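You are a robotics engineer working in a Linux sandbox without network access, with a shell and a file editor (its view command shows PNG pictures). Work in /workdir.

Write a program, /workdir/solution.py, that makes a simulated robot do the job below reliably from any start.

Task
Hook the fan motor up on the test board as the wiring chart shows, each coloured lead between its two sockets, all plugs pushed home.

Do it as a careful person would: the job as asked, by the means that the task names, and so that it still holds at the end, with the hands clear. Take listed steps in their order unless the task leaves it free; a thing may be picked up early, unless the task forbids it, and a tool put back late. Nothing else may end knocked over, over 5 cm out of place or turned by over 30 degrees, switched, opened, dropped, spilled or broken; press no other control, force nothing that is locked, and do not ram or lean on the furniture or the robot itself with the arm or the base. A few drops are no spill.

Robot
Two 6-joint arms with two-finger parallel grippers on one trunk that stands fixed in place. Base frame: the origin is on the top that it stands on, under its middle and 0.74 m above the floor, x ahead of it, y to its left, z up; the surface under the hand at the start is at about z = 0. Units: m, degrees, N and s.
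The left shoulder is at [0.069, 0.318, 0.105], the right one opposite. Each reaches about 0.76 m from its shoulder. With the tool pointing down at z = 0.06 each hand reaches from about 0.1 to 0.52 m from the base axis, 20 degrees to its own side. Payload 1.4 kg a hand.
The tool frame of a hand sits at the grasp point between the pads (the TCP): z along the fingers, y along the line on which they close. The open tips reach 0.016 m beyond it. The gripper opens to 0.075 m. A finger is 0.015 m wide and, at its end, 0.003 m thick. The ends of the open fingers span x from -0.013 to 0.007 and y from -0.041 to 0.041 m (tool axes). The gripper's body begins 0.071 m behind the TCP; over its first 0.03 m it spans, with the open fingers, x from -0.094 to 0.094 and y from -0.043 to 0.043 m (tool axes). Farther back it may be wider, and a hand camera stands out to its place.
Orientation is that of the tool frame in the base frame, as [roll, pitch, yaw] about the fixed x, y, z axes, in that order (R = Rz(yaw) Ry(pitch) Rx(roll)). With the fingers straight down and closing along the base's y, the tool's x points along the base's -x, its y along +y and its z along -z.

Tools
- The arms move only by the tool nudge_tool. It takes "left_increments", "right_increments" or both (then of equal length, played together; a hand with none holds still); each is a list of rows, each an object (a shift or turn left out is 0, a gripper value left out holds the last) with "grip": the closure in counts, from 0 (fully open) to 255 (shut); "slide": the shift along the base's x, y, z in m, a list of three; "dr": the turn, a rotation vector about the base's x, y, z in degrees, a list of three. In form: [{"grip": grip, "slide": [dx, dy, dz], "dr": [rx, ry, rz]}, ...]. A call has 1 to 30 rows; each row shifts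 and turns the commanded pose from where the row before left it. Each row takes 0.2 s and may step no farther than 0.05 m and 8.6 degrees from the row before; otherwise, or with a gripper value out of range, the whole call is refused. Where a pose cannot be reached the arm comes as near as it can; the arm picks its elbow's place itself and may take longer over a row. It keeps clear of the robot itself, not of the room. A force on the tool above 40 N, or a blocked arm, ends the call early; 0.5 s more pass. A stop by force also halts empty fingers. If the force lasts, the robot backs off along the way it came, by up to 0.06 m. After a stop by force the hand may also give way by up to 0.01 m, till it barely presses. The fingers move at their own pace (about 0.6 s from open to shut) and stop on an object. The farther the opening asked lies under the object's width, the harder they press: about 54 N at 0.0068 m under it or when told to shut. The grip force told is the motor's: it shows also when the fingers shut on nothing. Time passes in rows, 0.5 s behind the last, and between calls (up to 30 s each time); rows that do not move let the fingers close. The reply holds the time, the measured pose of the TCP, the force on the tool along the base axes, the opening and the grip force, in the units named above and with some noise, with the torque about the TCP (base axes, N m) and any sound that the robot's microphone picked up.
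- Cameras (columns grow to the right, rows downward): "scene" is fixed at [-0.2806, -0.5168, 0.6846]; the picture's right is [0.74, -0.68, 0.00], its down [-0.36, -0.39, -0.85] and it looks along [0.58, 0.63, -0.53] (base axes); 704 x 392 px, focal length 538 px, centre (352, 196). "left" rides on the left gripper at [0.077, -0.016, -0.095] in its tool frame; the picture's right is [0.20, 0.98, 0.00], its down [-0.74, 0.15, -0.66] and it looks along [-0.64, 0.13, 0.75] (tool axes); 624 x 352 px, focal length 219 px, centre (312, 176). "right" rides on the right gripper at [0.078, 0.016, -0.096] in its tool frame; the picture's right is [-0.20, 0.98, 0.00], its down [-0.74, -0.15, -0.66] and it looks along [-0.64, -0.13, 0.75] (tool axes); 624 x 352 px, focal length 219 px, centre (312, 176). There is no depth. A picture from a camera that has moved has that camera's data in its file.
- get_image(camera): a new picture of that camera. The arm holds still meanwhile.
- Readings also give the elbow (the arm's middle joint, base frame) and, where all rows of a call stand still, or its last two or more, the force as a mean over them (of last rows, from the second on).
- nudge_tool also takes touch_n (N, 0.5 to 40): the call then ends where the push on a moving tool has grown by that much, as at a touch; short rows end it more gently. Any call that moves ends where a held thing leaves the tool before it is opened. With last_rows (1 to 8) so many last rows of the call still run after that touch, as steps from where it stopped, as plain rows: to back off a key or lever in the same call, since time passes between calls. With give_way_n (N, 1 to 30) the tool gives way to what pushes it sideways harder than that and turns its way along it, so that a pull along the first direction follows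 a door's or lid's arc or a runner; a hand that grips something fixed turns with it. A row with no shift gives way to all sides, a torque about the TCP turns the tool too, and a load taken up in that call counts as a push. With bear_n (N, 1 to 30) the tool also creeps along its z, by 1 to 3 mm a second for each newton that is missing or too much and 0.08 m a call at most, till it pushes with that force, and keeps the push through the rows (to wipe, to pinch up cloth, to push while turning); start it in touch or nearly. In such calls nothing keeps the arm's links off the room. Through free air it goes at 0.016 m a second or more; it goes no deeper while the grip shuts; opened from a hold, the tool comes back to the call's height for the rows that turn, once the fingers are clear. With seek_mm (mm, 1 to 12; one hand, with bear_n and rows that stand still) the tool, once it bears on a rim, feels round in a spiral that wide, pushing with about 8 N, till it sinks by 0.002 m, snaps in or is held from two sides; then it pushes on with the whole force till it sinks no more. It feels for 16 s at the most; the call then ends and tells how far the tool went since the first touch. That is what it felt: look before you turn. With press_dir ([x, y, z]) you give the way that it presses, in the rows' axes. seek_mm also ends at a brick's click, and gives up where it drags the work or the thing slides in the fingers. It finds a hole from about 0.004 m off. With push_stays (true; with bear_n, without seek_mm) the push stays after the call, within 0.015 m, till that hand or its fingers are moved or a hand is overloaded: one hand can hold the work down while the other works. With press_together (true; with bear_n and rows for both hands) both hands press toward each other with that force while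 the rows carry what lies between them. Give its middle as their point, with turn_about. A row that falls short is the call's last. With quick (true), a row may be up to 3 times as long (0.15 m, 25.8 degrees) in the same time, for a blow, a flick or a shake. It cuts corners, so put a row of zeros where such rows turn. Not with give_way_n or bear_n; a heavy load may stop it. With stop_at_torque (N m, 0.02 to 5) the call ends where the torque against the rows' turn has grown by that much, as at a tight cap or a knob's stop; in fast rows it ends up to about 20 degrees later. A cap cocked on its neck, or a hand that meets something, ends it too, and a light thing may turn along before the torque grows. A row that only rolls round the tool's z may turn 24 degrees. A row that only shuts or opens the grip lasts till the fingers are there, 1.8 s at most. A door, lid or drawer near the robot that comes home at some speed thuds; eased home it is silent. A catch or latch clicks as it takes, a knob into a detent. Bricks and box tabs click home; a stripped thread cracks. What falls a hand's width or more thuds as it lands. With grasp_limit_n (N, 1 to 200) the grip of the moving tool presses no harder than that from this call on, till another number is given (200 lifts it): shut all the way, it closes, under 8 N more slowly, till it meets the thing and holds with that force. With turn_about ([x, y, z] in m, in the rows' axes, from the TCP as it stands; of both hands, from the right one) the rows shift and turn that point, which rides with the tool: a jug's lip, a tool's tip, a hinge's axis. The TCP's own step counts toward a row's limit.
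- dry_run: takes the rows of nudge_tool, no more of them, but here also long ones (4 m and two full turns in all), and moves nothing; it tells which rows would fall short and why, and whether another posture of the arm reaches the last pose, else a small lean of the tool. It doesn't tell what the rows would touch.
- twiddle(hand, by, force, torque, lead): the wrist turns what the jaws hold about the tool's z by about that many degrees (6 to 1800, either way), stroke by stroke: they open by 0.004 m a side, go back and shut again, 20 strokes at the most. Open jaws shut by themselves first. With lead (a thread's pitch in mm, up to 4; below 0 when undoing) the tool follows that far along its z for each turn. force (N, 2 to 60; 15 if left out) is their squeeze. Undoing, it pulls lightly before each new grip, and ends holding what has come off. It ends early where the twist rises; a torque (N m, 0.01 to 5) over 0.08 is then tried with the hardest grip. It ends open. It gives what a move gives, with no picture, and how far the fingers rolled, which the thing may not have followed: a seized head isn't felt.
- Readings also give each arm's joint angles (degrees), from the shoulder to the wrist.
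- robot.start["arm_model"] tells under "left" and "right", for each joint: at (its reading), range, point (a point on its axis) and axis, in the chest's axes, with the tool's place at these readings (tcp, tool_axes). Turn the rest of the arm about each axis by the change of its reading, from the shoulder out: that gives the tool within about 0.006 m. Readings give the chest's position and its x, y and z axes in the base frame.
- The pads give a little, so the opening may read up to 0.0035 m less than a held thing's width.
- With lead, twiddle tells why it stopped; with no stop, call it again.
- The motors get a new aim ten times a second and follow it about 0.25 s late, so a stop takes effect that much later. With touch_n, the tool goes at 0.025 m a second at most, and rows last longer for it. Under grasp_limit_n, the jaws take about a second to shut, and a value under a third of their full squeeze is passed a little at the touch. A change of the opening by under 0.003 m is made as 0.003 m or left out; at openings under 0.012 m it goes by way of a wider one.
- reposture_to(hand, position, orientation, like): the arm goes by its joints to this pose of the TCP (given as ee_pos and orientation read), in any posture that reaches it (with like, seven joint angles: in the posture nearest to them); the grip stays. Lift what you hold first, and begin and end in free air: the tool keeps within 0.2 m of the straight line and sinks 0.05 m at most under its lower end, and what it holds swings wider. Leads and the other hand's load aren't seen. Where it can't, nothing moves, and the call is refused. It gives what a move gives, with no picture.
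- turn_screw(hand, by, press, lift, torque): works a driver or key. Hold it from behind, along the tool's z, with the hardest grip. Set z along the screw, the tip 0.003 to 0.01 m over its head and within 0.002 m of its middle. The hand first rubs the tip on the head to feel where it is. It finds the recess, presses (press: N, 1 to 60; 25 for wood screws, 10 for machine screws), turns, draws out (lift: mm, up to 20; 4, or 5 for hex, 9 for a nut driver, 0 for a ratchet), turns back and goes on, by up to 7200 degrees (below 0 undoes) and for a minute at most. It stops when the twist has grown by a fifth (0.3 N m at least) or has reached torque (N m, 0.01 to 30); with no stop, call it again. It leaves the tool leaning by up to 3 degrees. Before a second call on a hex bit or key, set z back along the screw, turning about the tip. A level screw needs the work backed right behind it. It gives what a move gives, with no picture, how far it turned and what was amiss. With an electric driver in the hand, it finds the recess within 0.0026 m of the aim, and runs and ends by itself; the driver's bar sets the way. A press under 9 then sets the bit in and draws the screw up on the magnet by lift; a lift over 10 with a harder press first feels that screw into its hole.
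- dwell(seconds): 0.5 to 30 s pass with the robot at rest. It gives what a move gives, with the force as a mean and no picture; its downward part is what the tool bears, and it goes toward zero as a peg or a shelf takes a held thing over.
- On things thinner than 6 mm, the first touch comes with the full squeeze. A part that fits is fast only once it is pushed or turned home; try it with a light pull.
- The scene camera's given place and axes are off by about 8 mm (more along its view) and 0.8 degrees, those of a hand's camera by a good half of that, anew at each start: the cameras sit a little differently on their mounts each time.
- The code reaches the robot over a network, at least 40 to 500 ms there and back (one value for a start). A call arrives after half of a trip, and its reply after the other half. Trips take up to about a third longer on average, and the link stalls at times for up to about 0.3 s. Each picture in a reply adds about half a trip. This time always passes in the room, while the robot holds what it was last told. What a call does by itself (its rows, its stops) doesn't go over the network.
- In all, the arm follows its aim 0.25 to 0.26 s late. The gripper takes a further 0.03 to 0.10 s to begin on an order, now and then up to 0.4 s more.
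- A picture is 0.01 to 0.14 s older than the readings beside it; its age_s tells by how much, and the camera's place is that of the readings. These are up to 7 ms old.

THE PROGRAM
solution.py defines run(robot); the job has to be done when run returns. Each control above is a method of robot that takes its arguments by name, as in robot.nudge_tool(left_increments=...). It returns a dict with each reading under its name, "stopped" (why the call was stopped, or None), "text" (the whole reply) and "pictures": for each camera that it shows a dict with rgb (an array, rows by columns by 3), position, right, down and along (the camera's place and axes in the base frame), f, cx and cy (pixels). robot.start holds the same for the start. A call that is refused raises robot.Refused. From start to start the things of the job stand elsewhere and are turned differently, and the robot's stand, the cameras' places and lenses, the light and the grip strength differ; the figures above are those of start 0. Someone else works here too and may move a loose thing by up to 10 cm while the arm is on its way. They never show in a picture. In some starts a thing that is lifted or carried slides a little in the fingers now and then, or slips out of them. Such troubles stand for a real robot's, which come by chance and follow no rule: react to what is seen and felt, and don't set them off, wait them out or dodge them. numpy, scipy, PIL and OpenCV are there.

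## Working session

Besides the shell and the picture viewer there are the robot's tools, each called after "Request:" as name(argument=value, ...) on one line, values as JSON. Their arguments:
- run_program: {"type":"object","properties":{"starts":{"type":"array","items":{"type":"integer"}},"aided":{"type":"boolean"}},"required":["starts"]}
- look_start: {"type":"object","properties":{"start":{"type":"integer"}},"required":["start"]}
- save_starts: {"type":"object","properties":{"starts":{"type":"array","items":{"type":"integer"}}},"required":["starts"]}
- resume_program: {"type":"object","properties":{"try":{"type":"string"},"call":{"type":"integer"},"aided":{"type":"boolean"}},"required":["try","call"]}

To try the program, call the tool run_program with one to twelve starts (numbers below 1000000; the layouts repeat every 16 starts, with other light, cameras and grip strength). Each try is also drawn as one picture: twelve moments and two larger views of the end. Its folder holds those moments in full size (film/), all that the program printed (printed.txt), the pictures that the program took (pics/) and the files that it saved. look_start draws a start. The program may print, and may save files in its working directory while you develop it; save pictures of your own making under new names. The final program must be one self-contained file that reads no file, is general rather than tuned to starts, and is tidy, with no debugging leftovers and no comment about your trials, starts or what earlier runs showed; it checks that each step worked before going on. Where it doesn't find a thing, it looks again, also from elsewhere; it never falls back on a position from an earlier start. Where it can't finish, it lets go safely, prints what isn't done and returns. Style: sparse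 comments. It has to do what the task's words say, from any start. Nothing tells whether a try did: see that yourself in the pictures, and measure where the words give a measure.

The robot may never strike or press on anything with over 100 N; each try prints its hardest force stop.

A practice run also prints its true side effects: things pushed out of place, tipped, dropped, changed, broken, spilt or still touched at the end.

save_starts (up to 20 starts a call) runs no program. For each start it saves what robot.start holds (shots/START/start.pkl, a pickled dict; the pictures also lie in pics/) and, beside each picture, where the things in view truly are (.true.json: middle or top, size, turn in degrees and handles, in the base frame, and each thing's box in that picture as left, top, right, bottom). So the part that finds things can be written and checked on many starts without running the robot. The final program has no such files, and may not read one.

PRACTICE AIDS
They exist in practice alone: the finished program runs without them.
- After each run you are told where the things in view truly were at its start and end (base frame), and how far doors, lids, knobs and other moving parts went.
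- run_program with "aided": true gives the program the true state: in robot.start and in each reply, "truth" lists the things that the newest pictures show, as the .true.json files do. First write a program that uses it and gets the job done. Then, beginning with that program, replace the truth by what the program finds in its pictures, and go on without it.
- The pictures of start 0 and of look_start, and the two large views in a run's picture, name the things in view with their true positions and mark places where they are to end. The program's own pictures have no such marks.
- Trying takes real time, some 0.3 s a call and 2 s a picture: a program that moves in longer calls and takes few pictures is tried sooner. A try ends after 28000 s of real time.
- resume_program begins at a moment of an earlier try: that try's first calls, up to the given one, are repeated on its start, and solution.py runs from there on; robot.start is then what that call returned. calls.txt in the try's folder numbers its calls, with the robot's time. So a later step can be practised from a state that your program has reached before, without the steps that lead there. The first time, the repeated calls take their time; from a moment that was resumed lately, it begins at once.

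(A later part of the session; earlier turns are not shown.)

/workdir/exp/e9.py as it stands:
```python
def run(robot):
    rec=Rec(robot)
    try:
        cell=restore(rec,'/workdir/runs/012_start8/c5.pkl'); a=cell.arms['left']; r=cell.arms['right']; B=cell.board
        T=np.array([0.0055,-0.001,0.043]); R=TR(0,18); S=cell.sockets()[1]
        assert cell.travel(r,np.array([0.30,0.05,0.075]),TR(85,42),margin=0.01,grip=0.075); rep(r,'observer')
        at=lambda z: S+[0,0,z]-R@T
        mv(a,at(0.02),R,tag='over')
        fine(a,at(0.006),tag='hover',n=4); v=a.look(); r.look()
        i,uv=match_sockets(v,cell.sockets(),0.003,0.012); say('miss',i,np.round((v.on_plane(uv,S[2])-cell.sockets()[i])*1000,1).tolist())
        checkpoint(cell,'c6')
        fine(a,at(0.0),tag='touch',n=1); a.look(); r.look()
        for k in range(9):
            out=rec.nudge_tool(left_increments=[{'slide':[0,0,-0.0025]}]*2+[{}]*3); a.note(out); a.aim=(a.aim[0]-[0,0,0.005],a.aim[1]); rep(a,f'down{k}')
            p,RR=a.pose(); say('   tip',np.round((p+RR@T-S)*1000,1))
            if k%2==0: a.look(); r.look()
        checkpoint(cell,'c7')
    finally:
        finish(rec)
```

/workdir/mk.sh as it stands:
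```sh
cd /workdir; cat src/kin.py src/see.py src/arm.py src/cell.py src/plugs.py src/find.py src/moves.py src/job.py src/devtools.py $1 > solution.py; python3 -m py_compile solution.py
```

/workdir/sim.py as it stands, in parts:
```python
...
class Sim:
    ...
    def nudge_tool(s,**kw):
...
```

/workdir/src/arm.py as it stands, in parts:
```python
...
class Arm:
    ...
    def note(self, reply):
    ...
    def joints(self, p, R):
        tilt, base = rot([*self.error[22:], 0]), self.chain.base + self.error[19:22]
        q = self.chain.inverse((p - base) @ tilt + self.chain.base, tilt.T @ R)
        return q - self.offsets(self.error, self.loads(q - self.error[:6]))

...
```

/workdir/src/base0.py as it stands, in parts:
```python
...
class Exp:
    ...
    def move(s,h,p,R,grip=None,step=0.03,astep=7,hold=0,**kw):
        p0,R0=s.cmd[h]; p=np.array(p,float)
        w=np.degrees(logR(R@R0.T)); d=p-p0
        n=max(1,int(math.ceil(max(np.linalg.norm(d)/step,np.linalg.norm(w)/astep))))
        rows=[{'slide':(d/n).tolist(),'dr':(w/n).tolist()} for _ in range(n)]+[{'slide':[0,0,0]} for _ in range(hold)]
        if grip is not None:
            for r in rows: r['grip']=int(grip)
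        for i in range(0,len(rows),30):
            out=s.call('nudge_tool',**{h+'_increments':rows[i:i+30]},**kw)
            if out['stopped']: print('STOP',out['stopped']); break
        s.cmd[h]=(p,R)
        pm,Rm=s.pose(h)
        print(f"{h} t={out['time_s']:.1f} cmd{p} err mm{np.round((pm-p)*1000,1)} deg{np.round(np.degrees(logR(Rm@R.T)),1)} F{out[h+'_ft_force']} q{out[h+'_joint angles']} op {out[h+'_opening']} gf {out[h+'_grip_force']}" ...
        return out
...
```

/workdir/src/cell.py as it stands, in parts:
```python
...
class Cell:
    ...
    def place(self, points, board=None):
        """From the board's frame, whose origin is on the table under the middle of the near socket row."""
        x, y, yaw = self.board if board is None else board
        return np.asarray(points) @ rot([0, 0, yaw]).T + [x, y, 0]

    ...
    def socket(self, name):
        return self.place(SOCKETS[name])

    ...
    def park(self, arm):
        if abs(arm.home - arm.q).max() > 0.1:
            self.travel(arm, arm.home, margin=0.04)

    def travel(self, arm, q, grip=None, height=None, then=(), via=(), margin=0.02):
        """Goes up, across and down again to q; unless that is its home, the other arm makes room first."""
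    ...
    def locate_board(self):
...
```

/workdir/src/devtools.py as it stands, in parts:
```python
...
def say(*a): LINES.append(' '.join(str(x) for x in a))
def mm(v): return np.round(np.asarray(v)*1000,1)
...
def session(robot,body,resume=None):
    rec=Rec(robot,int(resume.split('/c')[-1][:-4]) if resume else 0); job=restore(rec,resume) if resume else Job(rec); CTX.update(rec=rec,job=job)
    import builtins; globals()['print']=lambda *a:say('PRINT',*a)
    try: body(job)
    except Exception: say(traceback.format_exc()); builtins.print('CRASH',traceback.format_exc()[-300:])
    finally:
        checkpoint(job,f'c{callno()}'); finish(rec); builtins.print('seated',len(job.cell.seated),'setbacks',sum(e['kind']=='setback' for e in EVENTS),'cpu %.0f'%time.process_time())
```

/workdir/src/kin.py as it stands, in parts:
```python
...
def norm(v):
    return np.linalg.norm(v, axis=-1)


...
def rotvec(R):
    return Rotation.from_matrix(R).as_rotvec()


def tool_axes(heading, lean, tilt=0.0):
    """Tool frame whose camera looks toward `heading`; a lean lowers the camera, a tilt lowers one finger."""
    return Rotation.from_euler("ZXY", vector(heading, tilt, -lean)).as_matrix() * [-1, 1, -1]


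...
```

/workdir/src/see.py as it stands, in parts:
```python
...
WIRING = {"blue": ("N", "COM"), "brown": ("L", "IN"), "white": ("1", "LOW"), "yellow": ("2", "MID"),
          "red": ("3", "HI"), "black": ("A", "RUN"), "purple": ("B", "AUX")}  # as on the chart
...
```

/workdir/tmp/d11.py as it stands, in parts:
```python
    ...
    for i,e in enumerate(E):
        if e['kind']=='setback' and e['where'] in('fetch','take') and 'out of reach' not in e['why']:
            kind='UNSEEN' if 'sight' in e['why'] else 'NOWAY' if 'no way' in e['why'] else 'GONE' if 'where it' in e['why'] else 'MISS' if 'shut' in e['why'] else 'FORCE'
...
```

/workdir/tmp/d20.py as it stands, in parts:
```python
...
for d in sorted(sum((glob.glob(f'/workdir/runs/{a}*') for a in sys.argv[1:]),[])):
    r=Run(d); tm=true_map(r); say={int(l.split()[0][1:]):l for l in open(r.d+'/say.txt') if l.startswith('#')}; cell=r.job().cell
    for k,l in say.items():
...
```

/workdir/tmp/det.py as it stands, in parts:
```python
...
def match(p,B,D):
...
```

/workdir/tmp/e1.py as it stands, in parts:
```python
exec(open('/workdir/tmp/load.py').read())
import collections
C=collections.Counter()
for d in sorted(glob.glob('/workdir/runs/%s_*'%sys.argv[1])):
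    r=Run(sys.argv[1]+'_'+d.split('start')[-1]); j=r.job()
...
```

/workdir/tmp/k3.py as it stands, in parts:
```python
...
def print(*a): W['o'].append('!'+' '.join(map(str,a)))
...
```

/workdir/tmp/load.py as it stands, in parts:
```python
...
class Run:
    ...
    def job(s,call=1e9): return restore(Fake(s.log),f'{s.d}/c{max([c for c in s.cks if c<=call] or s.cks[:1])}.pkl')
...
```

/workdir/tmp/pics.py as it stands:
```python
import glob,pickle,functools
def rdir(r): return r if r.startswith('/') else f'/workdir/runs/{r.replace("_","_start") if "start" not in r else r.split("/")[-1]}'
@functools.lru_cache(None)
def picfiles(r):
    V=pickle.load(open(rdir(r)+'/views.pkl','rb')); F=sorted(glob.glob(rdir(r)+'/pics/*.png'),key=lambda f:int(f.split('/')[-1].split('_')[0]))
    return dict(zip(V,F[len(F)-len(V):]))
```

```bash
cd /workdir && cat > tmp/e2.py <<'E'
import sys,glob,pickle,numpy as np,collections
o=collections.defaultdict(list)
for d in sorted(glob.glob(f'/workdir/runs/{sys.argv[1]}*')):
    E=pickle.load(open(d+'/events.pkl','rb')); seated=collections.Counter()
    for i,e in enumerate(E):
        if e['kind']=='seated' and e['snap']: seated[e['colour']]=1
        if e['kind']=='pivot' and E[i+1]['kind']=='gauge':
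            g=E[i+1]; bad=E[i+2]['kind']=='setback' and 'upright' in E[i+2]['why']
            st=next((x for x in E[i+2:] if x['kind'] in('seated','connect')),{'kind':0})
            true='/%.0f'%np.degrees(np.arctan2(st['axis'][0],st['axis'][2])) if st['kind']=='seated' else ''
            o[(e['angle']>0,seated[e['colour']])].append((round(np.degrees(g['angle'])),'!' if bad else ''))
for k,v in sorted(o.items()): print('fwd' if k[0] else 'rev','second' if k[1] else 'first',' '.join(f'{a}{b}' for a,b in sorted(v)))
E
python3 tmp/e2.py 027; cat tmp/d10.py | head -30
```

```text
rev first 4 5 5 5 6 7 9 13 13 48!
rev second -4! 1 1 2 2 2 2 3 3 3 3 3 4 4 4 4 4 4 4 5 5 5 5 5 6 6 6 7 7 8 8 8 8 9 9 11 13 14 27! 40! 45! 47! 48! 50! 50! 51! 54! 55!
fwd first -25! -25! -22! 13 13 13 14 14 14 15 16 17 17 18 18 19 19 19 20 20 20 20 21 21 21 21 21 22 23 23 23 23 23 23 23 23 23 23 23 24 24 24 24 25 25 25 25 25 26 26 26 26 26 26 26 26 27 27 27 27 27 27 28 28 28 28 28 29 29 29 29 29 29 30 30 30 30 30 30 34
fwd second -25! -25! -25! -3! 15 18 19 20 20 22 22 22 23 23 23 23 23 23 23 23 23 24 24 24 25 25 26 26 26 27 27 28 28 28 28 28 28 29 29 29 29 29 30 30 30 30 30 30 30 30 30 31 37! 39! 54! 55!
import pickle,collections,sys
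exec(open('/workdir/tmp/plot.py').read())
rows=sum((pickle.load(open(f'/workdir/tmp/piv{a}.pkl','rb')) for a in sys.argv[1:]),[])
col=dict(ok='g',left='r',tilt='b',other='k'); P=collections.defaultdict(list)
for r in rows:
    s=r['st']; kw=col[r['res']],r['phi']<0
    P['hard vs light opening'].append((s[1]['op']*1e3+np.random.randn()*.02,s[2]['op']*1e3+np.random.randn()*.02,*kw))
    P['z start vs end gap'].append((s[2]['z']*1e3,s[3]['gap']*1e3,*kw))
    if s[1]['c'] is not None and abs(r['phi'])>40:
        t=min(s[1]['tilt'],180-s[1]['tilt']); phi=np.radians(s[1]['lean']+np.sign(r['phi'])*t); a=np.array([np.sin(phi),0,np.cos(phi)]); n=np.array([-np.cos(phi),0,np.sin(phi)])*np.sign(phi)
        d=s[1]['c']-[-.002,0,.0107]
        P['hold dist vs outward'].append((27.5+d@a*1e3,d@n*1e3,*kw)); P['outward vs opening'].append((d@n*1e3,s[1]['op']*1e3,*kw)); P['phi vs err'].append((r['phi']+np.random.randn(),np.degrees(phi)-r['phi'],*kw)); P['hold dist vs opening'].append((27.5+d@a*1e3,s[1]['op']*1e3,*kw))
plots(P)
```

```bash
cd /workdir && cat > tmp/e3.py <<'E'
exec(open('/workdir/tmp/load.py').read())
for d in sorted(glob.glob('/workdir/runs/%s_*'%sys.argv[1])):
    r=Run(sys.argv[1]+'_'+d.split('start')[-1]); S={int(l.split()[0][1:]):l for l in open(r.d+'/say.txt') if l.startswith('#')}
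    for i,(n,kw,x) in enumerate(r.log):
        if n=='nudge_tool' and 'out of reach' in x['text']:
            side='left' if 'left_increments' in kw else 'right'
            t=[l for l in x['text'].split('\n') if 'out of reach' in l][0]
            print(r.r[4:],i,S.get(i,'. . . ?').split()[3][-22:],np.round(x[side+'_joint angles']).astype(int)[[0,1,3,4,5,6]].tolist(),len(kw[side+'_increments']),re.sub(r'the |hand|out of reach|the call ends','',t)[:150])
E
python3 tmp/e3.py 027 | cut -c1-230; python3 - <<'E'
import pickle
s=pickle.load(open('/workdir/shots/0/start.pkl','rb')); print(s['arm_model']['left']['range'])
E
```

```text
114 284 fetch/take [62, -34, 153, 21, 86, -4] 11 left  , approached as far as arm can: row 11 (row 11: arm would meet robot's body; short by 0.006 m and 0.0 degrees)
114 291 fetch/take [61, -41, 155, 20, 84, -5] 12 left  , approached as far as arm can: row 11 (row 11: arm would meet robot's body; short by 0.008 m and 0.0 degrees)
114 297 fetch/take [62, -33, 153, 20, 85, -5] 11 left  , approached as far as arm can: row 11 (row 11: arm would meet robot's body; short by 0.006 m and 0.0 degrees)
114 328 fetch/take [68, -30, 152, 21, 72, -22] 3 left  , approached as far as arm can: row 1 (row 1: arm would meet robot's body; short by 0.006 m and 0.0 degrees)
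114 337 fetch/take [65, -37, 154, 21, 68, -23] 6 left  , approached as far as arm can: row 6 (row 6: arm would meet robot's body; short by 0.012 m and 0.0 degrees)
116 734 fetch/travel [93, -17, 145, 64, 127, -69] 13 right  , approached as far as arm can: row 12 (row 12: arm would meet robot's body; short by 0.021 m and 0.0 degrees)
116 746 fetch/travel [95, -14, 145, 68, 132, -63] 16 right  , approached as far as arm can: row 14 (row 14: arm would meet robot's body; short by 0.009 m and 0.0 degrees)
117 411 pivot/carry/travel [64, 44, 64, 87, 114, -61] 28 left  , approached as far as arm can: row 2 (row 2: joint 4 at its end (1 is at shoulder); short by 0.005 m and 0.0 degrees)
117 573 fetch/take [69, -39, 154, 23, 100, 12] 12 left  , approached as far as arm can: row 11 (row 11: arm would meet robot's body; short by 0.012 m and 0.0 degrees)
119 558 fetch/take [63, -32, 153, 22, 101, 19] 10 right  , approached as far as arm can: row 10 (row 10: arm would meet robot's body; short by 0.004 m and 0.0 degrees)
119 644 approach/carry/travel [29, 31, 52, 88, 94, 38] 4 right  , approached as far as arm can: row 1 (row 1: joint 4 at its end (1 is at shoulder); short by 0.013 m and 0.0 degrees)
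121 201 fetch/take [68, -26, 150, 20, 94, 2] 11 left  , approached as far as arm can: row 11 (row 11: arm would meet robot's body; short by 0.007 m and 0.0 degrees)
121 208 fetch/take [69, -33, 152, 18, 95, 2] 12 left  , approached as far as arm can: row 11 (row 11: arm would meet robot's body; short by 0.012 m and 0.0 degrees)
121 215 fetch/take [68, -27, 150, 20, 94, 2] 11 left  , approached as far as arm can: row 11 (row 11: arm would meet robot's body; short by 0.009 m and 0.0 degrees)
121 410 pivot/carry/travel [50, 7, 95, 87, 84, 42] 30 left  , approached as far as arm can: row 30 (row 30: joint 4 at its end (1 is at shoulder); short by 0.002 m and 4.0 degrees)
121 411 put_down/carry/travel [49, 24, 60, 88, 114, 73] 30 left  , approached as far as arm can: row 30 (row 30: joint 4 at its end (1 is at shoulder); short by 0.009 m and 2.0 degrees)
121 412 put_down/carry/travel [47, 24, 60, 88, 112, 72] 30 left  , approached as far as arm can: row 1 (row 1: joint 4 at its end (1 is at shoulder); short by 0.009 m and 4.0 degrees)
121 445 fetch/travel [117, -37, 156, 49, 127, -114] 17 left  , approached as far as arm can: row 16 (row 16: arm would meet robot's body; short by 0.004 m and 0.0 degrees)
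121 452 fetch/travel [132, -29, 157, 51, 149, -96] 17 left  , approached as far as arm can: row 15 (row 15: arm would meet robot's body; short by 0.011 m and 0.0 degrees)
122 534 fetch/take [24, -42, 153, 55, 56, -65] 10 right  , approached as far as arm can: row 10 (row 10: arm would meet robot's body; short by 0.007 m and 0.0 degrees)
126 726 fetch/travel [61, 55, 16, 81, 97, 13] 30 right  , approached as far as arm can: row 27 (row 27: arm can't take that pose from this posture; short by 0.006 m and 1.0 degrees)
129 192 fetch/travel [74, -20, 132, 71, 76, -55] 9 left  , approached as far as arm can: row 8 (row 8: arm would meet robot's body; short by 0.003 m and 0.0 degrees)
129 352 fetch/take [88, -28, 152, 39, 106, -106] 6 left  , approached as far as arm can: row 6 (row 6: arm would meet robot's body; short by 0.006 m and 0.0 degrees)
129 361 fetch/take [89, -28, 151, 40, 106, -105] 6 left  , approached as far as arm can: row 6 (row 6: arm would meet robot's body; short by 0.006 m and 0.0 degrees)
129 367 fetch/take [88, -28, 151, 40, 106, -106] 6 left  , approached as far as arm can: row 6 (row 6: arm would meet robot's body; short by 0.006 m and 0.0 degrees)
129 403 fetch/travel [67, -2, 93, 87, 88, 23] 15 left  , approached as far as arm can: row 10 (row 10: joint 4 at its end (1 is at shoulder); short by 0.004 m and 2.0 degrees)
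[[-148.0, 173.0], [-88.0, 118.0], [0.0, 0.0], [2.0, 175.0], [-88.0, 88.0], [2.0, 178.0], [-118.0, 118.0]]
```

```bash
cd /workdir && cat > tmp/e4.py <<'E'
import sys,glob,re,numpy as np
al=[]
for d in sorted(glob.glob('/workdir/runs/%s_*'%sys.argv[1])):
    o=[]
    for l in open(d+'/say.txt'):
        m=re.match(r'#(\d+) \S+ (\w) (\S+) n\d+ p\[.*?\] e\[(.*?)\] r\[(.*?)\]',l)
        if m and (m[3].endswith('travel') or m[3].endswith('let_go') or m[3].endswith('lay_out')):
            e=np.linalg.norm(np.array(m[4].split(),float)); al.append(e)
            if (e>13 and 'out of reach' not in l and 'held thing' not in l) or 'pop' in l: o.append(f"{m[1]}{m[3].split('/')[0][:5]}:{e:.0f}{'POP' if 'pop' in l else ''}{'F' if 'force on' in l else ''}")
    print(d[-3:],' '.join(o)[:500])
print(np.percentile(al,[50,90,97,99]))
E
python3 tmp/e4.py 027; python3 tmp/e4.py 025
```

```text
114 
115 618trave:13 715pivot:92
116 210pivot:86 219put_d:19 244put_d:16 282pivot:24 302pivot:16 323pivot:19 677trave:16 736trave:15 741trave:14 905pivot:15 934trave:15
117 211pivot:16 382fetch:15 543fetch:17 545trave:16 552fetch:25 554trave:19 568fetch:33 570trave:27 774fetch:29 776fetch:35 777fetch:33 779fetch:35 781fetch:35 783fetch:35 790trave:13
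118 500pivot:14
119 51plug_:14 658put_d:14 665trave:13 718fetch:13 832pivot:15 889appro:15 921trave:15 922body:13 924trave:14
120 
121 634plug_:13
122 
123 781pivot:14
126 
129 285pivot:16 354trave:14 394trave:21 405trave:21 410fetch:17 437fetch:15 517trave:18 546trave:20 630trave:15 642trave:14 718trave:14
[ 2.76676692  6.44701477  9.84496447 14.24129944]
100 
101 519pivot:15
102 544fetch:17
103 
104 
105 124fetch:14 127fetch:14 190pivot:13 245conne:25 478conne:17 479conne:26 716fetch:21 723fetch:19 730grasp:22
106 
108 593pivot:14
110 
111 133pull:38 134pull:49
113 163conne:48
t99 
[ 2.596151    5.37289163  7.49183553 10.63760853]
```

View /workdir/runs/027_start115/film.png

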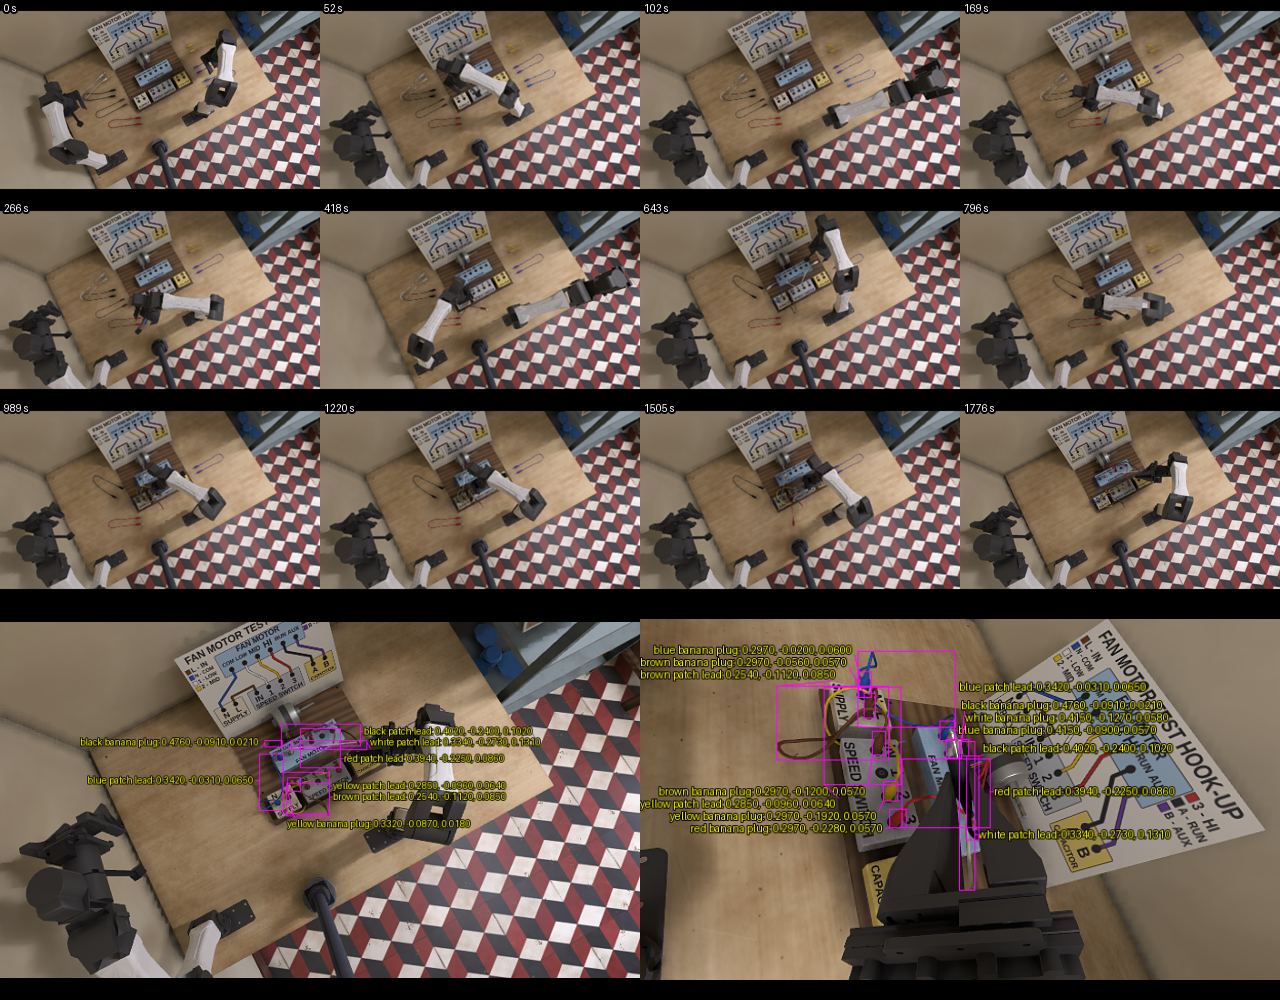

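```bash
cd /workdir && cat tmp/s.sh; sh tmp/s.sh 027_start116 206 213 | cut -c1-200; echo; sh tmp/s.sh 027_start117 771 785 | grep -v known | cut -c1-170; python3 - <<'E'
import pickle,numpy as np
L=pickle.load(open('/workdir/runs/027_start117/log.pkl','rb'))
for i in (552,568,774,776,783): print(i,L[i][2]['left_joint angles'],L[i][2]['left_ee_pos'])
L=pickle.load(open('/workdir/runs/027_start116/log.pkl','rb'))
for i in (209,210,211): print(i,L[i][2]['right_joint angles'],L[i][2]['right_ee_pos'])
E
```

```text
# s.sh RUN from to
awk -v a=$2 -v b=$3 '/^#/{n=substr($1,2)+0} n>=a && n<=b' runs/$1/say.txt | sed -E 's/ +/ /g; s/\[ /[/g; s/ r\[[^]]*\]//; s/^(#[0-9]+) [0-9.]+ /\1 /' | cut -c1-${4:-150}
#206 r fetch/take n8 p[-162 78 33] e[0.6 0.5 0. ] F[0.1 -0.5 1.9] op 0.0354 
#207 r fetch/take n3 p[-164 78 19] e[-1. 0.1 3.8] F[-0.7 -1.4 3.2] op 0.0354 
#208 r take/shut n0 p[-164 78 18] e[-0.9 -0. 3.6] F[-0.3 -1. 4.2] op 0.0122 
 wall [0.032 -0.138 0. ]
#210 r pivot/carry/travel n26 p[16 -65 70] e[-46.9 71.9 8.5] F[-6.7 22.1 10.1] op 0.0122 
#211 r connect/pivot n0 p[16 -65 70] e[-46.8 72. 8.2] F[-7.9 21.1 7.8] op 0.0122 
#212 r connect/pivot n11 p[12 -67 68] e[-4.9 72.6 5.5] F[-2. 23.7 -1.2] op 0.0122 
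#213 r connect/pivot n0 p[11 -68 68] e[-5.1 72.5 5.5] F[-2.3 24.2 -1.2] op 0.0119 

#771 l take/shut n0 p[-137 -200 28] e[-3.6 0.7 12.5] F[1.2 -2.5 8.5] op 0.0 ['stops so far: 2, the hardest at 41 N']
#772 l take/shut n0 p[-139 -197 30] e[-4.8 3.3 15. ] F[-0.1 1.9 -0.5] op 0.0271 ['stops so far: 2, the hardest at 41 N']
SETBACK take the fingers did not shut on a plug
PRINT the fingers did not shut on a plug
===== blue ['N', 'COM'] cpu 96
#773 l travel/park/travel n19 p[74 78 395] e[-3.8 5.4 0.6] F[1.1 1.1 5. ] op 0.0271 ['stops so far: 2, the hardest at 41 N']
#774 r fetch/search/travel n14 p[-58 -245 74] e[8.5 15.2 -23.1] F[1.2 0.1 1.9] op 0.0746 ['stops so far: 2, the hardest at 41 N']
#775 look r search/look
 plan [-162 -193 7] yaw 90 pitch -2 s0.70 -> right cost 6.95 phi -93 open 0.021 to None
#776 r fetch/travel n3 p[-57 -247 139] e[10.1 12.9 -30.8] F[-3. -1.9 -3.8] op 0.0746 ['stops so far: 2, the hardest at 41 N']
#777 r fetch/travel n10 p[-145 -178 41] e[12.9 16.9 -25.3] F[-0.3 -0.9 1.9] op 0.0746 ['stops so far: 2, the hardest at 41 N']
#778 look r fetch/look
 plan [-162 -195 6] yaw 88 pitch -0 s0.94 -> right cost 7.15 phi -99 open 0.021 to None
#779 r fetch/travel n2 p[-149 -178 37] e[9.3 17. -29.2] F[-2.1 -6.1 0.3] op 0.0746 ['stops so far: 2, the hardest at 41 N']
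#780 look r fetch/look
 plan [-162 -195 6] yaw 88 pitch -0 s0.94 -> right cost 7.15 phi -99 open 0.021 to None
#781 r fetch/travel n2 p[-150 -178 38] e[7.9 17.5 -29. ] F[-0.9 -5.4 -0.1] op 0.0746 ['stops so far: 2, the hardest at 41 N']
#782 look r fetch/look
 plan [-162 -195 6] yaw 88 pitch -0 s0.95 -> right cost 7.16 phi -99 open 0.021 to None
#783 r fetch/travel n2 p[-153 -178 36] e[5.6 17. -30.6] F[0.6 -1.4 0.5] op 0.0746 ['stops so far: 2, the hardest at 41 N']
#784 r fetch/take n6 p[-155 -179 28] e[2.7 16.5 -4.3] F[4.4 11.9 16.8] op 0.0208 ['stops so far: 2, the hardest at 41 N']
#785 r fetch/take n5 p[-156 -180 28] e[1.7 15.2 -4.2] F[3. 4.8 14.5] op 0.0208 ['stops so far: 2, the hardest at 41 N']
552 [-2.5, -34.1, 0.0, 94.9, 44.8, 88.5, -2.2] [0.336, 0.3096, 0.3889]
568 [-1.6, -34.3, 0.0, 94.3, 44.7, 88.9, -0.7] [0.3345, 0.305, 0.394]
774 [-2.2, -35.2, 0.0, 94.5, 46.0, 88.2, -0.8] [0.3278, 0.3056, 0.3917]
776 [-2.2, -35.2, 0.0, 94.5, 46.0, 88.2, -0.8] [0.3278, 0.3056, 0.3917]
783 [-2.2, -35.2, 0.0, 94.5, 46.0, 88.2, -0.8] [0.3278, 0.3057, 0.3915]
209 [28.8, 3.1, 0.0, 89.5, 64.1, 64.3, 17.0] [0.3083, -0.0678, 0.2004]
210 [22.9, 1.9, 0.0, 115.1, 46.6, 73.8, 13.8] [0.3129, -0.1316, 0.0777]
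211 [22.9, 1.9, 0.0, 115.2, 46.5, 73.6, 13.8] [0.313, -0.1315, 0.0774]
```

```bash
cd /workdir && grep -E "^#[0-9]+ [0-9.]+ r " runs/027_start117/say.txt | sed -E 's/ +/ /g; s/\[ /[/g; s/^(#[0-9]+) [0-9.]+ /\1 /' | awk '{n=substr($1,2)+0} n>375 && n<775' | cut -c1-140 | head -40; grep -n "stopped\|out of reach" runs/027_start117/say.txt | grep "^[0-9]*:#" | cut -c1-40; grep -l reposture exp/*.py old -r
```

```text
#382 r fetch/search/travel n10 p[-64 -368 62] e[1.5 3.2 -14.9] r[2. 1.5 -1.2] F[2.3 -0.2 1.9] op 0.0746 
#384 r travel/park/travel n9 p[132 -463 419] e[-9. 4.1 -3.5] r[1.2 2.2 0.7] F[1.3 1.4 2.8] op 0.0746 
#543 r fetch/search/travel n13 p[-79 -82 172] e[5.1 7.5 -14.6] r[2.5 2.9 0.3] F[-3.4 -5.1 -2.3] op 0.0746 ['stops so far: 1, the hardest at 
#545 r travel/park/travel n12 p[133 -460 410] e[-8.1 6.7 -12.6] r[1.6 4. 0.5] F[1.4 1.5 0.9] op 0.0746 ['stops so far: 1, the hardest at 40 
#552 r fetch/search/travel n12 p[-64 -244 56] e[7.3 10.8 -21.3] r[3.3 2.9 -0.4] F[0.9 -0.7 2.8] op 0.0746 ['stops so far: 2, the hardest at 
#554 r travel/park/travel n11 p[129 -458 411] e[-12.4 9.3 -11.8] r[1.8 4.1 0.8] F[0. 0.9 -3.9] op 0.0746 ['stops so far: 2, the hardest at 4
#568 r fetch/search/travel n12 p[-53 -270 51] e[7.1 13.2 -29.7] r[5. 3.5 -1.9] F[-0.6 0.2 2.3] op 0.0746 ['stops so far: 2, the hardest at 4
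#570 r travel/park/travel n11 p[129 -455 402] e[-11.8 12. -20.6] r[2. 6. 1.4] F[1.8 -0.5 2.3] op 0.0746 ['stops so far: 2, the hardest at 41
#774 r fetch/search/travel n14 p[-58 -245 74] e[8.5 15.2 -23.1] r[-6.3 1.7 -0.4] F[1.2 0.1 1.9] op 0.0746 ['stops so far: 2, the hardest at 
259:#197 418.0 l connect/pivot n11 p[ 20
361:#271 593.0 l connect/pivot n11 p[ 19
464:#343 753.4 l connect/pivot n11 p[ 18
563:#411 909.1 l pivot/carry/travel n21 
727:#538 1160.4 l seat/shove n11 p[  2 -
746:#550 1190.8 l take/shut n0 p[ -68 -1
766:#563 1229.6 l connect/pivot n11 p[ -
783:#573 1256.1 l fetch/take n12 p[ -88 
1076:#787 1722.6 r take/shut n0 p[-164 -
```

```bash
cd /workdir
cat > exp/r1.py <<'E'
def run(robot):
    def body(job):
        cell=job.cell; r=cell.robot; cell.locate_board(); arm=cell.arms[0]
        import builtins
        def show(tag,out=None):
            if out: arm.note(out)
            builtins.print(tag,r.last['time_s'],'read-aim',mm(arm.read[0]-arm.aim[0]),np.degrees(rotvec(arm.read[1]@arm.aim[1].T)).round(1),[l for l in r.last['text'].split('\n') if not any(l.startswith(k) for k in ('time_s','left','right','chest'))])
        def rp(p,R):
            out=r.reposture_to(hand='left',position=p.tolist(),orientation=Rotation.from_matrix(R).as_euler('xyz',degrees=True).tolist(),like=list(r.last['left_joint angles'])); arm.aim=p,R; return out
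        def jig():
            q=arm.want; arm.run([q+.03,q+.06,q+.03,q,q],free=False)
        cell.park(arm); jig(); show('home')
        show('reposture same',rp(*arm.aim)); jig(); show('after')
        show('reposture same',rp(*arm.aim)); jig(); show('after')
        r.nudge_tool(left_increments=[{'slide':[0,.02,-.02],'dr':[3,0,0]}]); jig(); show('offset')
        show('reposture back',rp(*arm.aim)); jig(); show('after')
        q=arm.joints(cell.place([-.02,.1,.2]),tool_axes(0,0)); cell.travel(arm,q); jig(); show('work')
        show('reposture read',rp(*arm.read)); jig(); show('after')
        r.nudge_tool(left_increments=[{'slide':[0,.003,-.002],'dr':[1,0,0]}]); jig(); show('offset')
        show('reposture back',rp(*arm.aim)); jig(); show('after')
    session(robot,body)
E
sh mk.sh exp/r1.py
```

```text
(no output)
```

Request:
run_program(starts=[8], aided=true)

```text
start 8: the program ran to its end; ended at 32 s after 19 calls; force stops 0; side effects: none; picture: runs/028_start8/film.png
truly, at the start (base frame, m): brown patch lead middle [0.34, 0.397, 0.003]; brown banana plug middle [0.315, 0.284, 0.007], turned -8.0 degrees; brown banana plug middle [0.352, 0.282, 0.007], turned -176.0 degrees; blue patch lead middle [0.184, -0.321, 0.003]; blue banana plug middle [0.174, -0.206, 0.007], turned -178.0 degrees; blue banana plug middle [0.212, -0.209, 0.007], turned -6.0 degrees; white patch lead middle [0.502, 0.38, 0.003]; white banana plug middle [0.495, 0.265, 0.007], turned 1.0 degrees; white banana plug middle [0.533, 0.268, 0.007], turned -166.0 degrees; yellow patch lead middle [0.467, -0.339, 0.003]; yellow banana plug middle [0.509, -0.231, 0.007], turned 153.0 degrees; yellow banana plug middle [0.542, -0.25, 0.007], turned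 -32.0 degrees; red patch lead middle [0.192, 0.284, 0.003]; red banana plug middle [0.151, 0.176, 0.007], turned -12.0 degrees; red banana plug middle [0.188, 0.168, 0.007], turned 170.0 degrees; black patch lead middle [0.428, 0.429, 0.003]
truly, at the end (base frame, m): brown patch lead middle [0.34, 0.397, 0.003]; brown banana plug middle [0.315, 0.284, 0.007], turned -8.0 degrees; brown banana plug middle [0.352, 0.282, 0.007], turned -176.0 degrees; blue patch lead middle [0.184, -0.321, 0.003]; blue banana plug middle [0.174, -0.206, 0.007], turned -178.0 degrees; blue banana plug middle [0.212, -0.209, 0.007], turned -6.0 degrees; white patch lead middle [0.502, 0.38, 0.003]; white banana plug middle [0.495, 0.265, 0.007], turned 1.0 degrees; white banana plug middle [0.533, 0.268, 0.007], turned -166.0 degrees; yellow patch lead middle [0.467, -0.339, 0.003]; yellow banana plug middle [0.509, -0.231, 0.007], turned 153.0 degrees; yellow banana plug middle [0.542, -0.25, 0.007], turned -32.0 degrees; red patch lead middle [0.192, 0.284, 0.003]; red banana plug middle [0.151, 0.176, 0.007], turned -12.0 degrees; red banana plug middle [0.188, 0.168, 0.007], turned 170.0 degrees; black patch lead middle [0.428, 0.429, 0.003]
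home 5.3 read-aim [ 3.   0.4 -7.7] [-1.2  1.1  0.2] []
reposture same 6.2 read-aim [ 1.6  0.3 -6.7] [-1.2  0.9  0.2] []
after 7.9 read-aim [-0.3  0.4 -7.2] [-1.4  1.1  0.2] []
reposture same 8.8 read-aim [ 0.8  0.1 -6.5] [-1.2  1.   0.1] []
after 10.5 read-aim [-0.2  1.5 -8.1] [-1.2  1.1  0.2] []
offset 13.0 read-aim [  2.6  20.7 -29.1] [1.4 1.1 0.2] []
reposture back 14.0 read-aim [-0.5  0.4  0.8] [ 0.7 -0.1 -0.1] []
after 15.7 read-aim [ 1.2 -1.6 -9.1] [-1.4  1.1  0.3] []
work 24.5 read-aim [ 1.1 -0.2 -7.8] [1.2 0.7 0.4] []
reposture read 25.4 read-aim [ 0.3 -0.3 -0.6] [ 0.  -0.1  0. ] []
after 27.1 read-aim [ 0.4 -0.2 -7.3] [1.  0.6 0.4] []
offset 29.7 read-aim [-1.   3.1 -9.8] [2.1 0.7 0.4] []
reposture back 30.6 read-aim [ 0.2 -0.2 -5.5] [0.8 0.3 0.1] []
after 32.2 read-aim [ 1.4 -1.2 -5.4] [0.7 0.2 0.3] []
seated 0 setbacks 0 cpu 1
```

```bash
cd /workdir; cat tmp/lift.py; python3 tmp/lift.py 027 | cut -c1-200 | head -40
```

```text
# moments at which a released, seated plug changed height
exec(open('/workdir/tmp/load.py').read())
for d in sorted(glob.glob(f'/workdir/runs/{sys.argv[1]}*')):
    r=Run(d); cell=r.job().cell
    say={int(l.split()[0][1:]):l for l in open(r.d+'/say.txt') if l.startswith('#')}
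    col={n:c for c in WIRING for n in WIRING[c]}; last={}
    for k,(n,kw,o) in enumerate(r.log):
        ev=[e for e in r.E if e['call']<=k][-1:] 
        for name,c in col.items():
            s=cell.place(SOCKETS[name])
            z=[round(t['centre'][2]*1000) for t in o.get('truth',[]) if t['name']==c+' banana plug' and norm(np.array(t['centre'][:2])-s[:2])<0.022 and (t['tilt']<8 or t['tilt']>172)]
            if not z: continue
            mine=ev and ev[0]['name']==name and 'let_go' not in say.get(k,'') and any(w in say.get(k,'') for w in('shove','land','wiggle','pull','clear','travel','sight','grasp','shut'))
            if name in last and not mine and z[0]>=59 and z[0]!=last[name][1] and last[name][1]<66: print(d[-3:],name,c[:3],last[name],'->',(k,z[0]),ev[0]['colour'][:3],ev[0]['name'],' '.join(say.get(k,'').split()[2:12])[:90])
            last[name]=(k,z[0])
    print(d[-3:],'end',{n:z for n,(k,z) in last.items() if z!=57},'seen late',sum(k>len(r.log)-25 for k,z in last.values()))
114 end {} seen late 9
115 N blu (112, 58) -> (113, 59) blu N r connect/plug_in/let_go n0 p[ 0 145 64] e[ 0.3 -0.3
115 N blu (124, 59) -> (125, 60) blu COM r pivot/carry/travel n22 p[ 61 141 62] e[-0.7 2.5 1.5]
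115 end {'N': 60, 'LOW': 58} seen late 8
116 end {} seen late 9
117 2 yel (565, 58) -> (566, 59) yel None l recover/let_go n3 p[ -55 -141 109] e[ 3.7 -2.7
117 end {'2': 101} seen late 7
118 end {} seen late 10
119 3 red (624, 58) -> (625, 59) red 3 r reseat/plug_in/let_go n0 p[ 3 -61 70] e[-0.5 0.6 0.6]
119 3 red (635, 59) -> (636, 60) red HI 
119 end {'3': 60, 'HI': 157} seen late 10
120 end {} seen late 10
121 2 yel (410, 58) -> (411, 60) yel MID l put_down/carry/travel n38 p[ 86 -202 189] e[0. 0. 0.]
121 end {} seen late 9
122 end {} seen late 11
123 end {} seen late 10
126 end {} seen late 12
129 end {} seen late 10
```

```bash
cd /workdir && cat > tmp/e5.py <<'E'
exec(open('/workdir/tmp/load.py').read())
col={n:c for c in WIRING for n in WIRING[c]}
for d in sorted(glob.glob(f'/workdir/runs/{sys.argv[1]}*')):
    r=Run(d); cell=r.job().cell
    say={int(l.split()[0][1:]):l for l in open(r.d+'/say.txt') if l.startswith('#')}
    for e in r.E:
        if e['kind']=='note' and e['text']=='pull':
            s=cell.socket(e['name']); o=[]; k=e['call']
            while k==e['call'] or 'pull/shove' in say.get(k,''):
                x=r.log[k][2]; z=[round(t['centre'][2]*1000) for t in x.get('truth',[]) if t['name']==col[e['name']]+' banana plug' and norm(np.array(t['centre'][:2])-s[:2])<0.025]
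                side='left' if 'left_increments' in r.log[k][1] else 'right'
                o.append(f"{z[0] if z else '?'}({x[side+'_ft_force'][2]:.0f}){'POP' if 'pop' in x['text'] else ''}"); k+=1
            if '?' not in o[0]: print(d[-3:],e['name'],' '.join(o))
E
python3 tmp/e5.py 027
```

```text
114 3 57(1) 57(-4) 57(-7) 57(-8) 79(-1)POP
114 3 57(3) 57(-3) 57(-9) 57(-7) ?(1)POP
114 2 57(1) 57(-3) 57(-8) 58(-8) 81(2)POP
115 N 59(17) 59(1) 59(-7) 83(-1)
115 N 59(17) 59(2) 59(-4) 87(0)
115 N 59(17) 59(-2) 60(-10) 88(1)
115 COM 59(15) 59(-1) 59(-6) 60(-7) ?(2)
115 1 57(2) 57(-5) 57(-6) 58(-10) ?(-1)POP
115 2 57(2) 57(-5) 57(-9) 59(-6) ?(2)POP
115 2 57(4) 57(-4) 57(-8) 58(-8) ?(1)POP
115 2 57(3) 57(-3) 57(-9) 59(-6) ?(1)POP
115 2 57(2) 57(-2) 57(-6) 58(-7) ?(0)POP
115 2 57(2) 57(-3) 57(-6) 58(-7) ?(-0)POP
115 2 57(2) 57(-3) 57(-8) 59(-6) ?(2)POP
116 N 57(5) 57(-4) 57(-7) 58(-6) 84(1)POP
116 L 57(2) 57(-3) 57(-8) 67(-4) 115(2)POP
116 L 57(3) 57(-1) 57(-1) 57(-5) 87(1)POP
116 3 57(7) 57(-4) 57(-6) 59(-8) ?(3)POP
116 A 57(2) 57(-3) 57(-6) 59(-7) ?(1)POP
116 A 57(4) 57(-3) 57(-6) 58(-7) ?(1)POP
116 B 60(16) 60(-4) 60(-6) ?(2)
117 3 57(3) 57(-3) 57(-6) 58(-10) 82(2)POP
117 3 57(3) 57(-6) 57(-7) 58(-11) 81(1)POP
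117 2 59(17) 60(-2) 60(-8) 77(0)
117 2 57(5) 57(-4) 57(-6) 58(-8) 79(1)POP
117 2 59(17) 60(-1) 60(-6) 75(2)
117 2 59(17) 59(-3) 59(-8) 75(1)
117 2 59(19) 59(-2) 60(-4) 74(-2)
117 2 59(4) 59(-3) 59(-7) 69(-0)POP 89(2)
117 2 58(16) 58(-2) 59(-5) 67(-3) 86(-0)
117 2 59(16) 59(-2) 59(-7) 69(-2) 87(1)
117 2 59(18) 59(-2) 60(-6) 76(2)
117 2 58(23) 59(0) 59(-6) 69(-1) 89(2)
117 COM 66(18) 70(-1) 75(-1)
118 2 57(3) 57(-4) 57(-9) 60(-6) ?(0)POP
119 N 57(0) 57(3) 57(-3) 58(-5) ?(1)POP
119 2 57(3) 57(-5) 57(-11) ?(-1)POP
119 3 56(12) 58(-2) 66(-3) 87(1)
119 3 53(19) 53(2) 58(-2) 76(-0)
119 3 57(4) 57(-3) 57(-8) 67(-1) 95(1)POP
119 3 58(18) 59(0) 59(-2) 65(-1) ?(0)
119 A 57(3) 57(3) 57(-1) 60(-4) ?(2)POP
120 A 57(1) 57(-3) 57(-5) 60(-5) ?(0)POP
120 2 59(15) 59(-1) 60(-8) ?(-1)
120 N 60(18) 60(-5) 62(-5) 79(2)
120 N 59(16) 59(-2) 60(-5) 75(-0)
120 N 57(2) 57(-5) 57(-5) 59(-7) ?(4)POP
121 3 57(3) 57(-3) 57(-7) 57(-9) 70(-1)POP 100(-1)
121 3 57(3) 57(-4) 57(-8) 58(-10) 81(-0)POP
121 3 57(1) 57(-2) 57(-6) 57(-9) 80(1)POP
121 2 59(15) 59(-3) 60(-6) 79(0)
121 2 58(15) 59(-3) 60(-6) 76(0)
121 2 60(4) 60(-2) 60(-7) 77(-0)POP
121 1 57(5) 57(-4) 57(-7) 58(-8) 78(-0)POP
121 COM 59(16) 59(-3) 60(-8) 78(-0)
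122 MID 59(16) 59(-4) 59(-8) 86(2)
122 1 59(16) 59(-4) 59(-7) 79(3)
122 N 59(18) 59(-3) 59(-9) 62(-6) 85(3)
122 N 59(16) 59(-2) 59(-8) 60(-10) 83(2)
123 2 59(15) 59(0) 59(-5) 60(-8) ?(-0)
123 2 57(2) 57(-5) 57(-9) 57(-10) 103(-2)POP
123 1 59(14) 59(-3) 59(-8) 60(-7) ?(3)
123 1 59(17) 59(-1) 59(-10) 60(-6) 95(3)
123 LOW 59(15) 59(-5) 59(-9) 59(-6) ?(2)
123 N 67(19) 67(2) 67(-8) 83(0)
123 N 61(18) 61(-1) 63(-2) 79(3)
126 1 57(1) 57(-5) 57(-8) 59(-8) 91(2)POP
126 2 57(2) 57(-4) 57(-8) 57(-7) 59(-11) 61(1)POP
126 2 57(1) 57(-7) 57(-7) 57(-13) 76(-3)POP
126 2 57(3) 57(-4) 57(-10) 57(-4) 98(-5)POP
126 2 57(3) 57(-6) 57(-9) 57(-8) ?(1)POP
126 2 57(2) 57(-5) 57(-8) 57(-8) ?(-1)POP
126 MID 59(15) 59(-2) 60(-6) ?(1)
126 MID 59(13) 59(-7) 60(-7) 95(-0)
126 MID 59(15) 59(-0) 60(-10) ?(0)
126 MID 58(21) 59(1) 60(-8) ?(-0)
126 HI 59(15) 59(3) 59(-2) 88(2)
126 HI 59(17) 59(-5) 60(-8) 91(2)
126 A 57(3) 57(-5) 57(-7) 57(-11) 61(-10) ?(0)POP
129 A 57(2) 57(-4) 57(-7) 58(-6) 82(2)POP
129 2 57(3) 57(-4) 57(-9) 60(-8) ?(1)POP
129 1 57(1) 57(-2) 57(-6) 59(-8) ?(2)POP
129 1 59(17) 59(-1) 59(-5) 76(1)
129 1 57(3) 57(-4) 57(-8) 60(-8) ?(1)POP
129 1 57(2) 57(-2) 57(-7) 59(-7) ?(2)POP
129 1 57(2) 57(-4) 57(-8) 59(-8) ?(2)POP
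129 IN 57(2) 57(-4) 57(-9) 60(-9) ?(-0)POP
129 IN 57(4) 57(-1) 57(-3) 59(-7) 75(-0)POP
129 IN 57(1) 57(-4) 57(-7) 60(-7) ?(0)POP
129 N 57(2) 57(-5) 57(-10) 57(-9) 68(-7)POP ?(-1)
```

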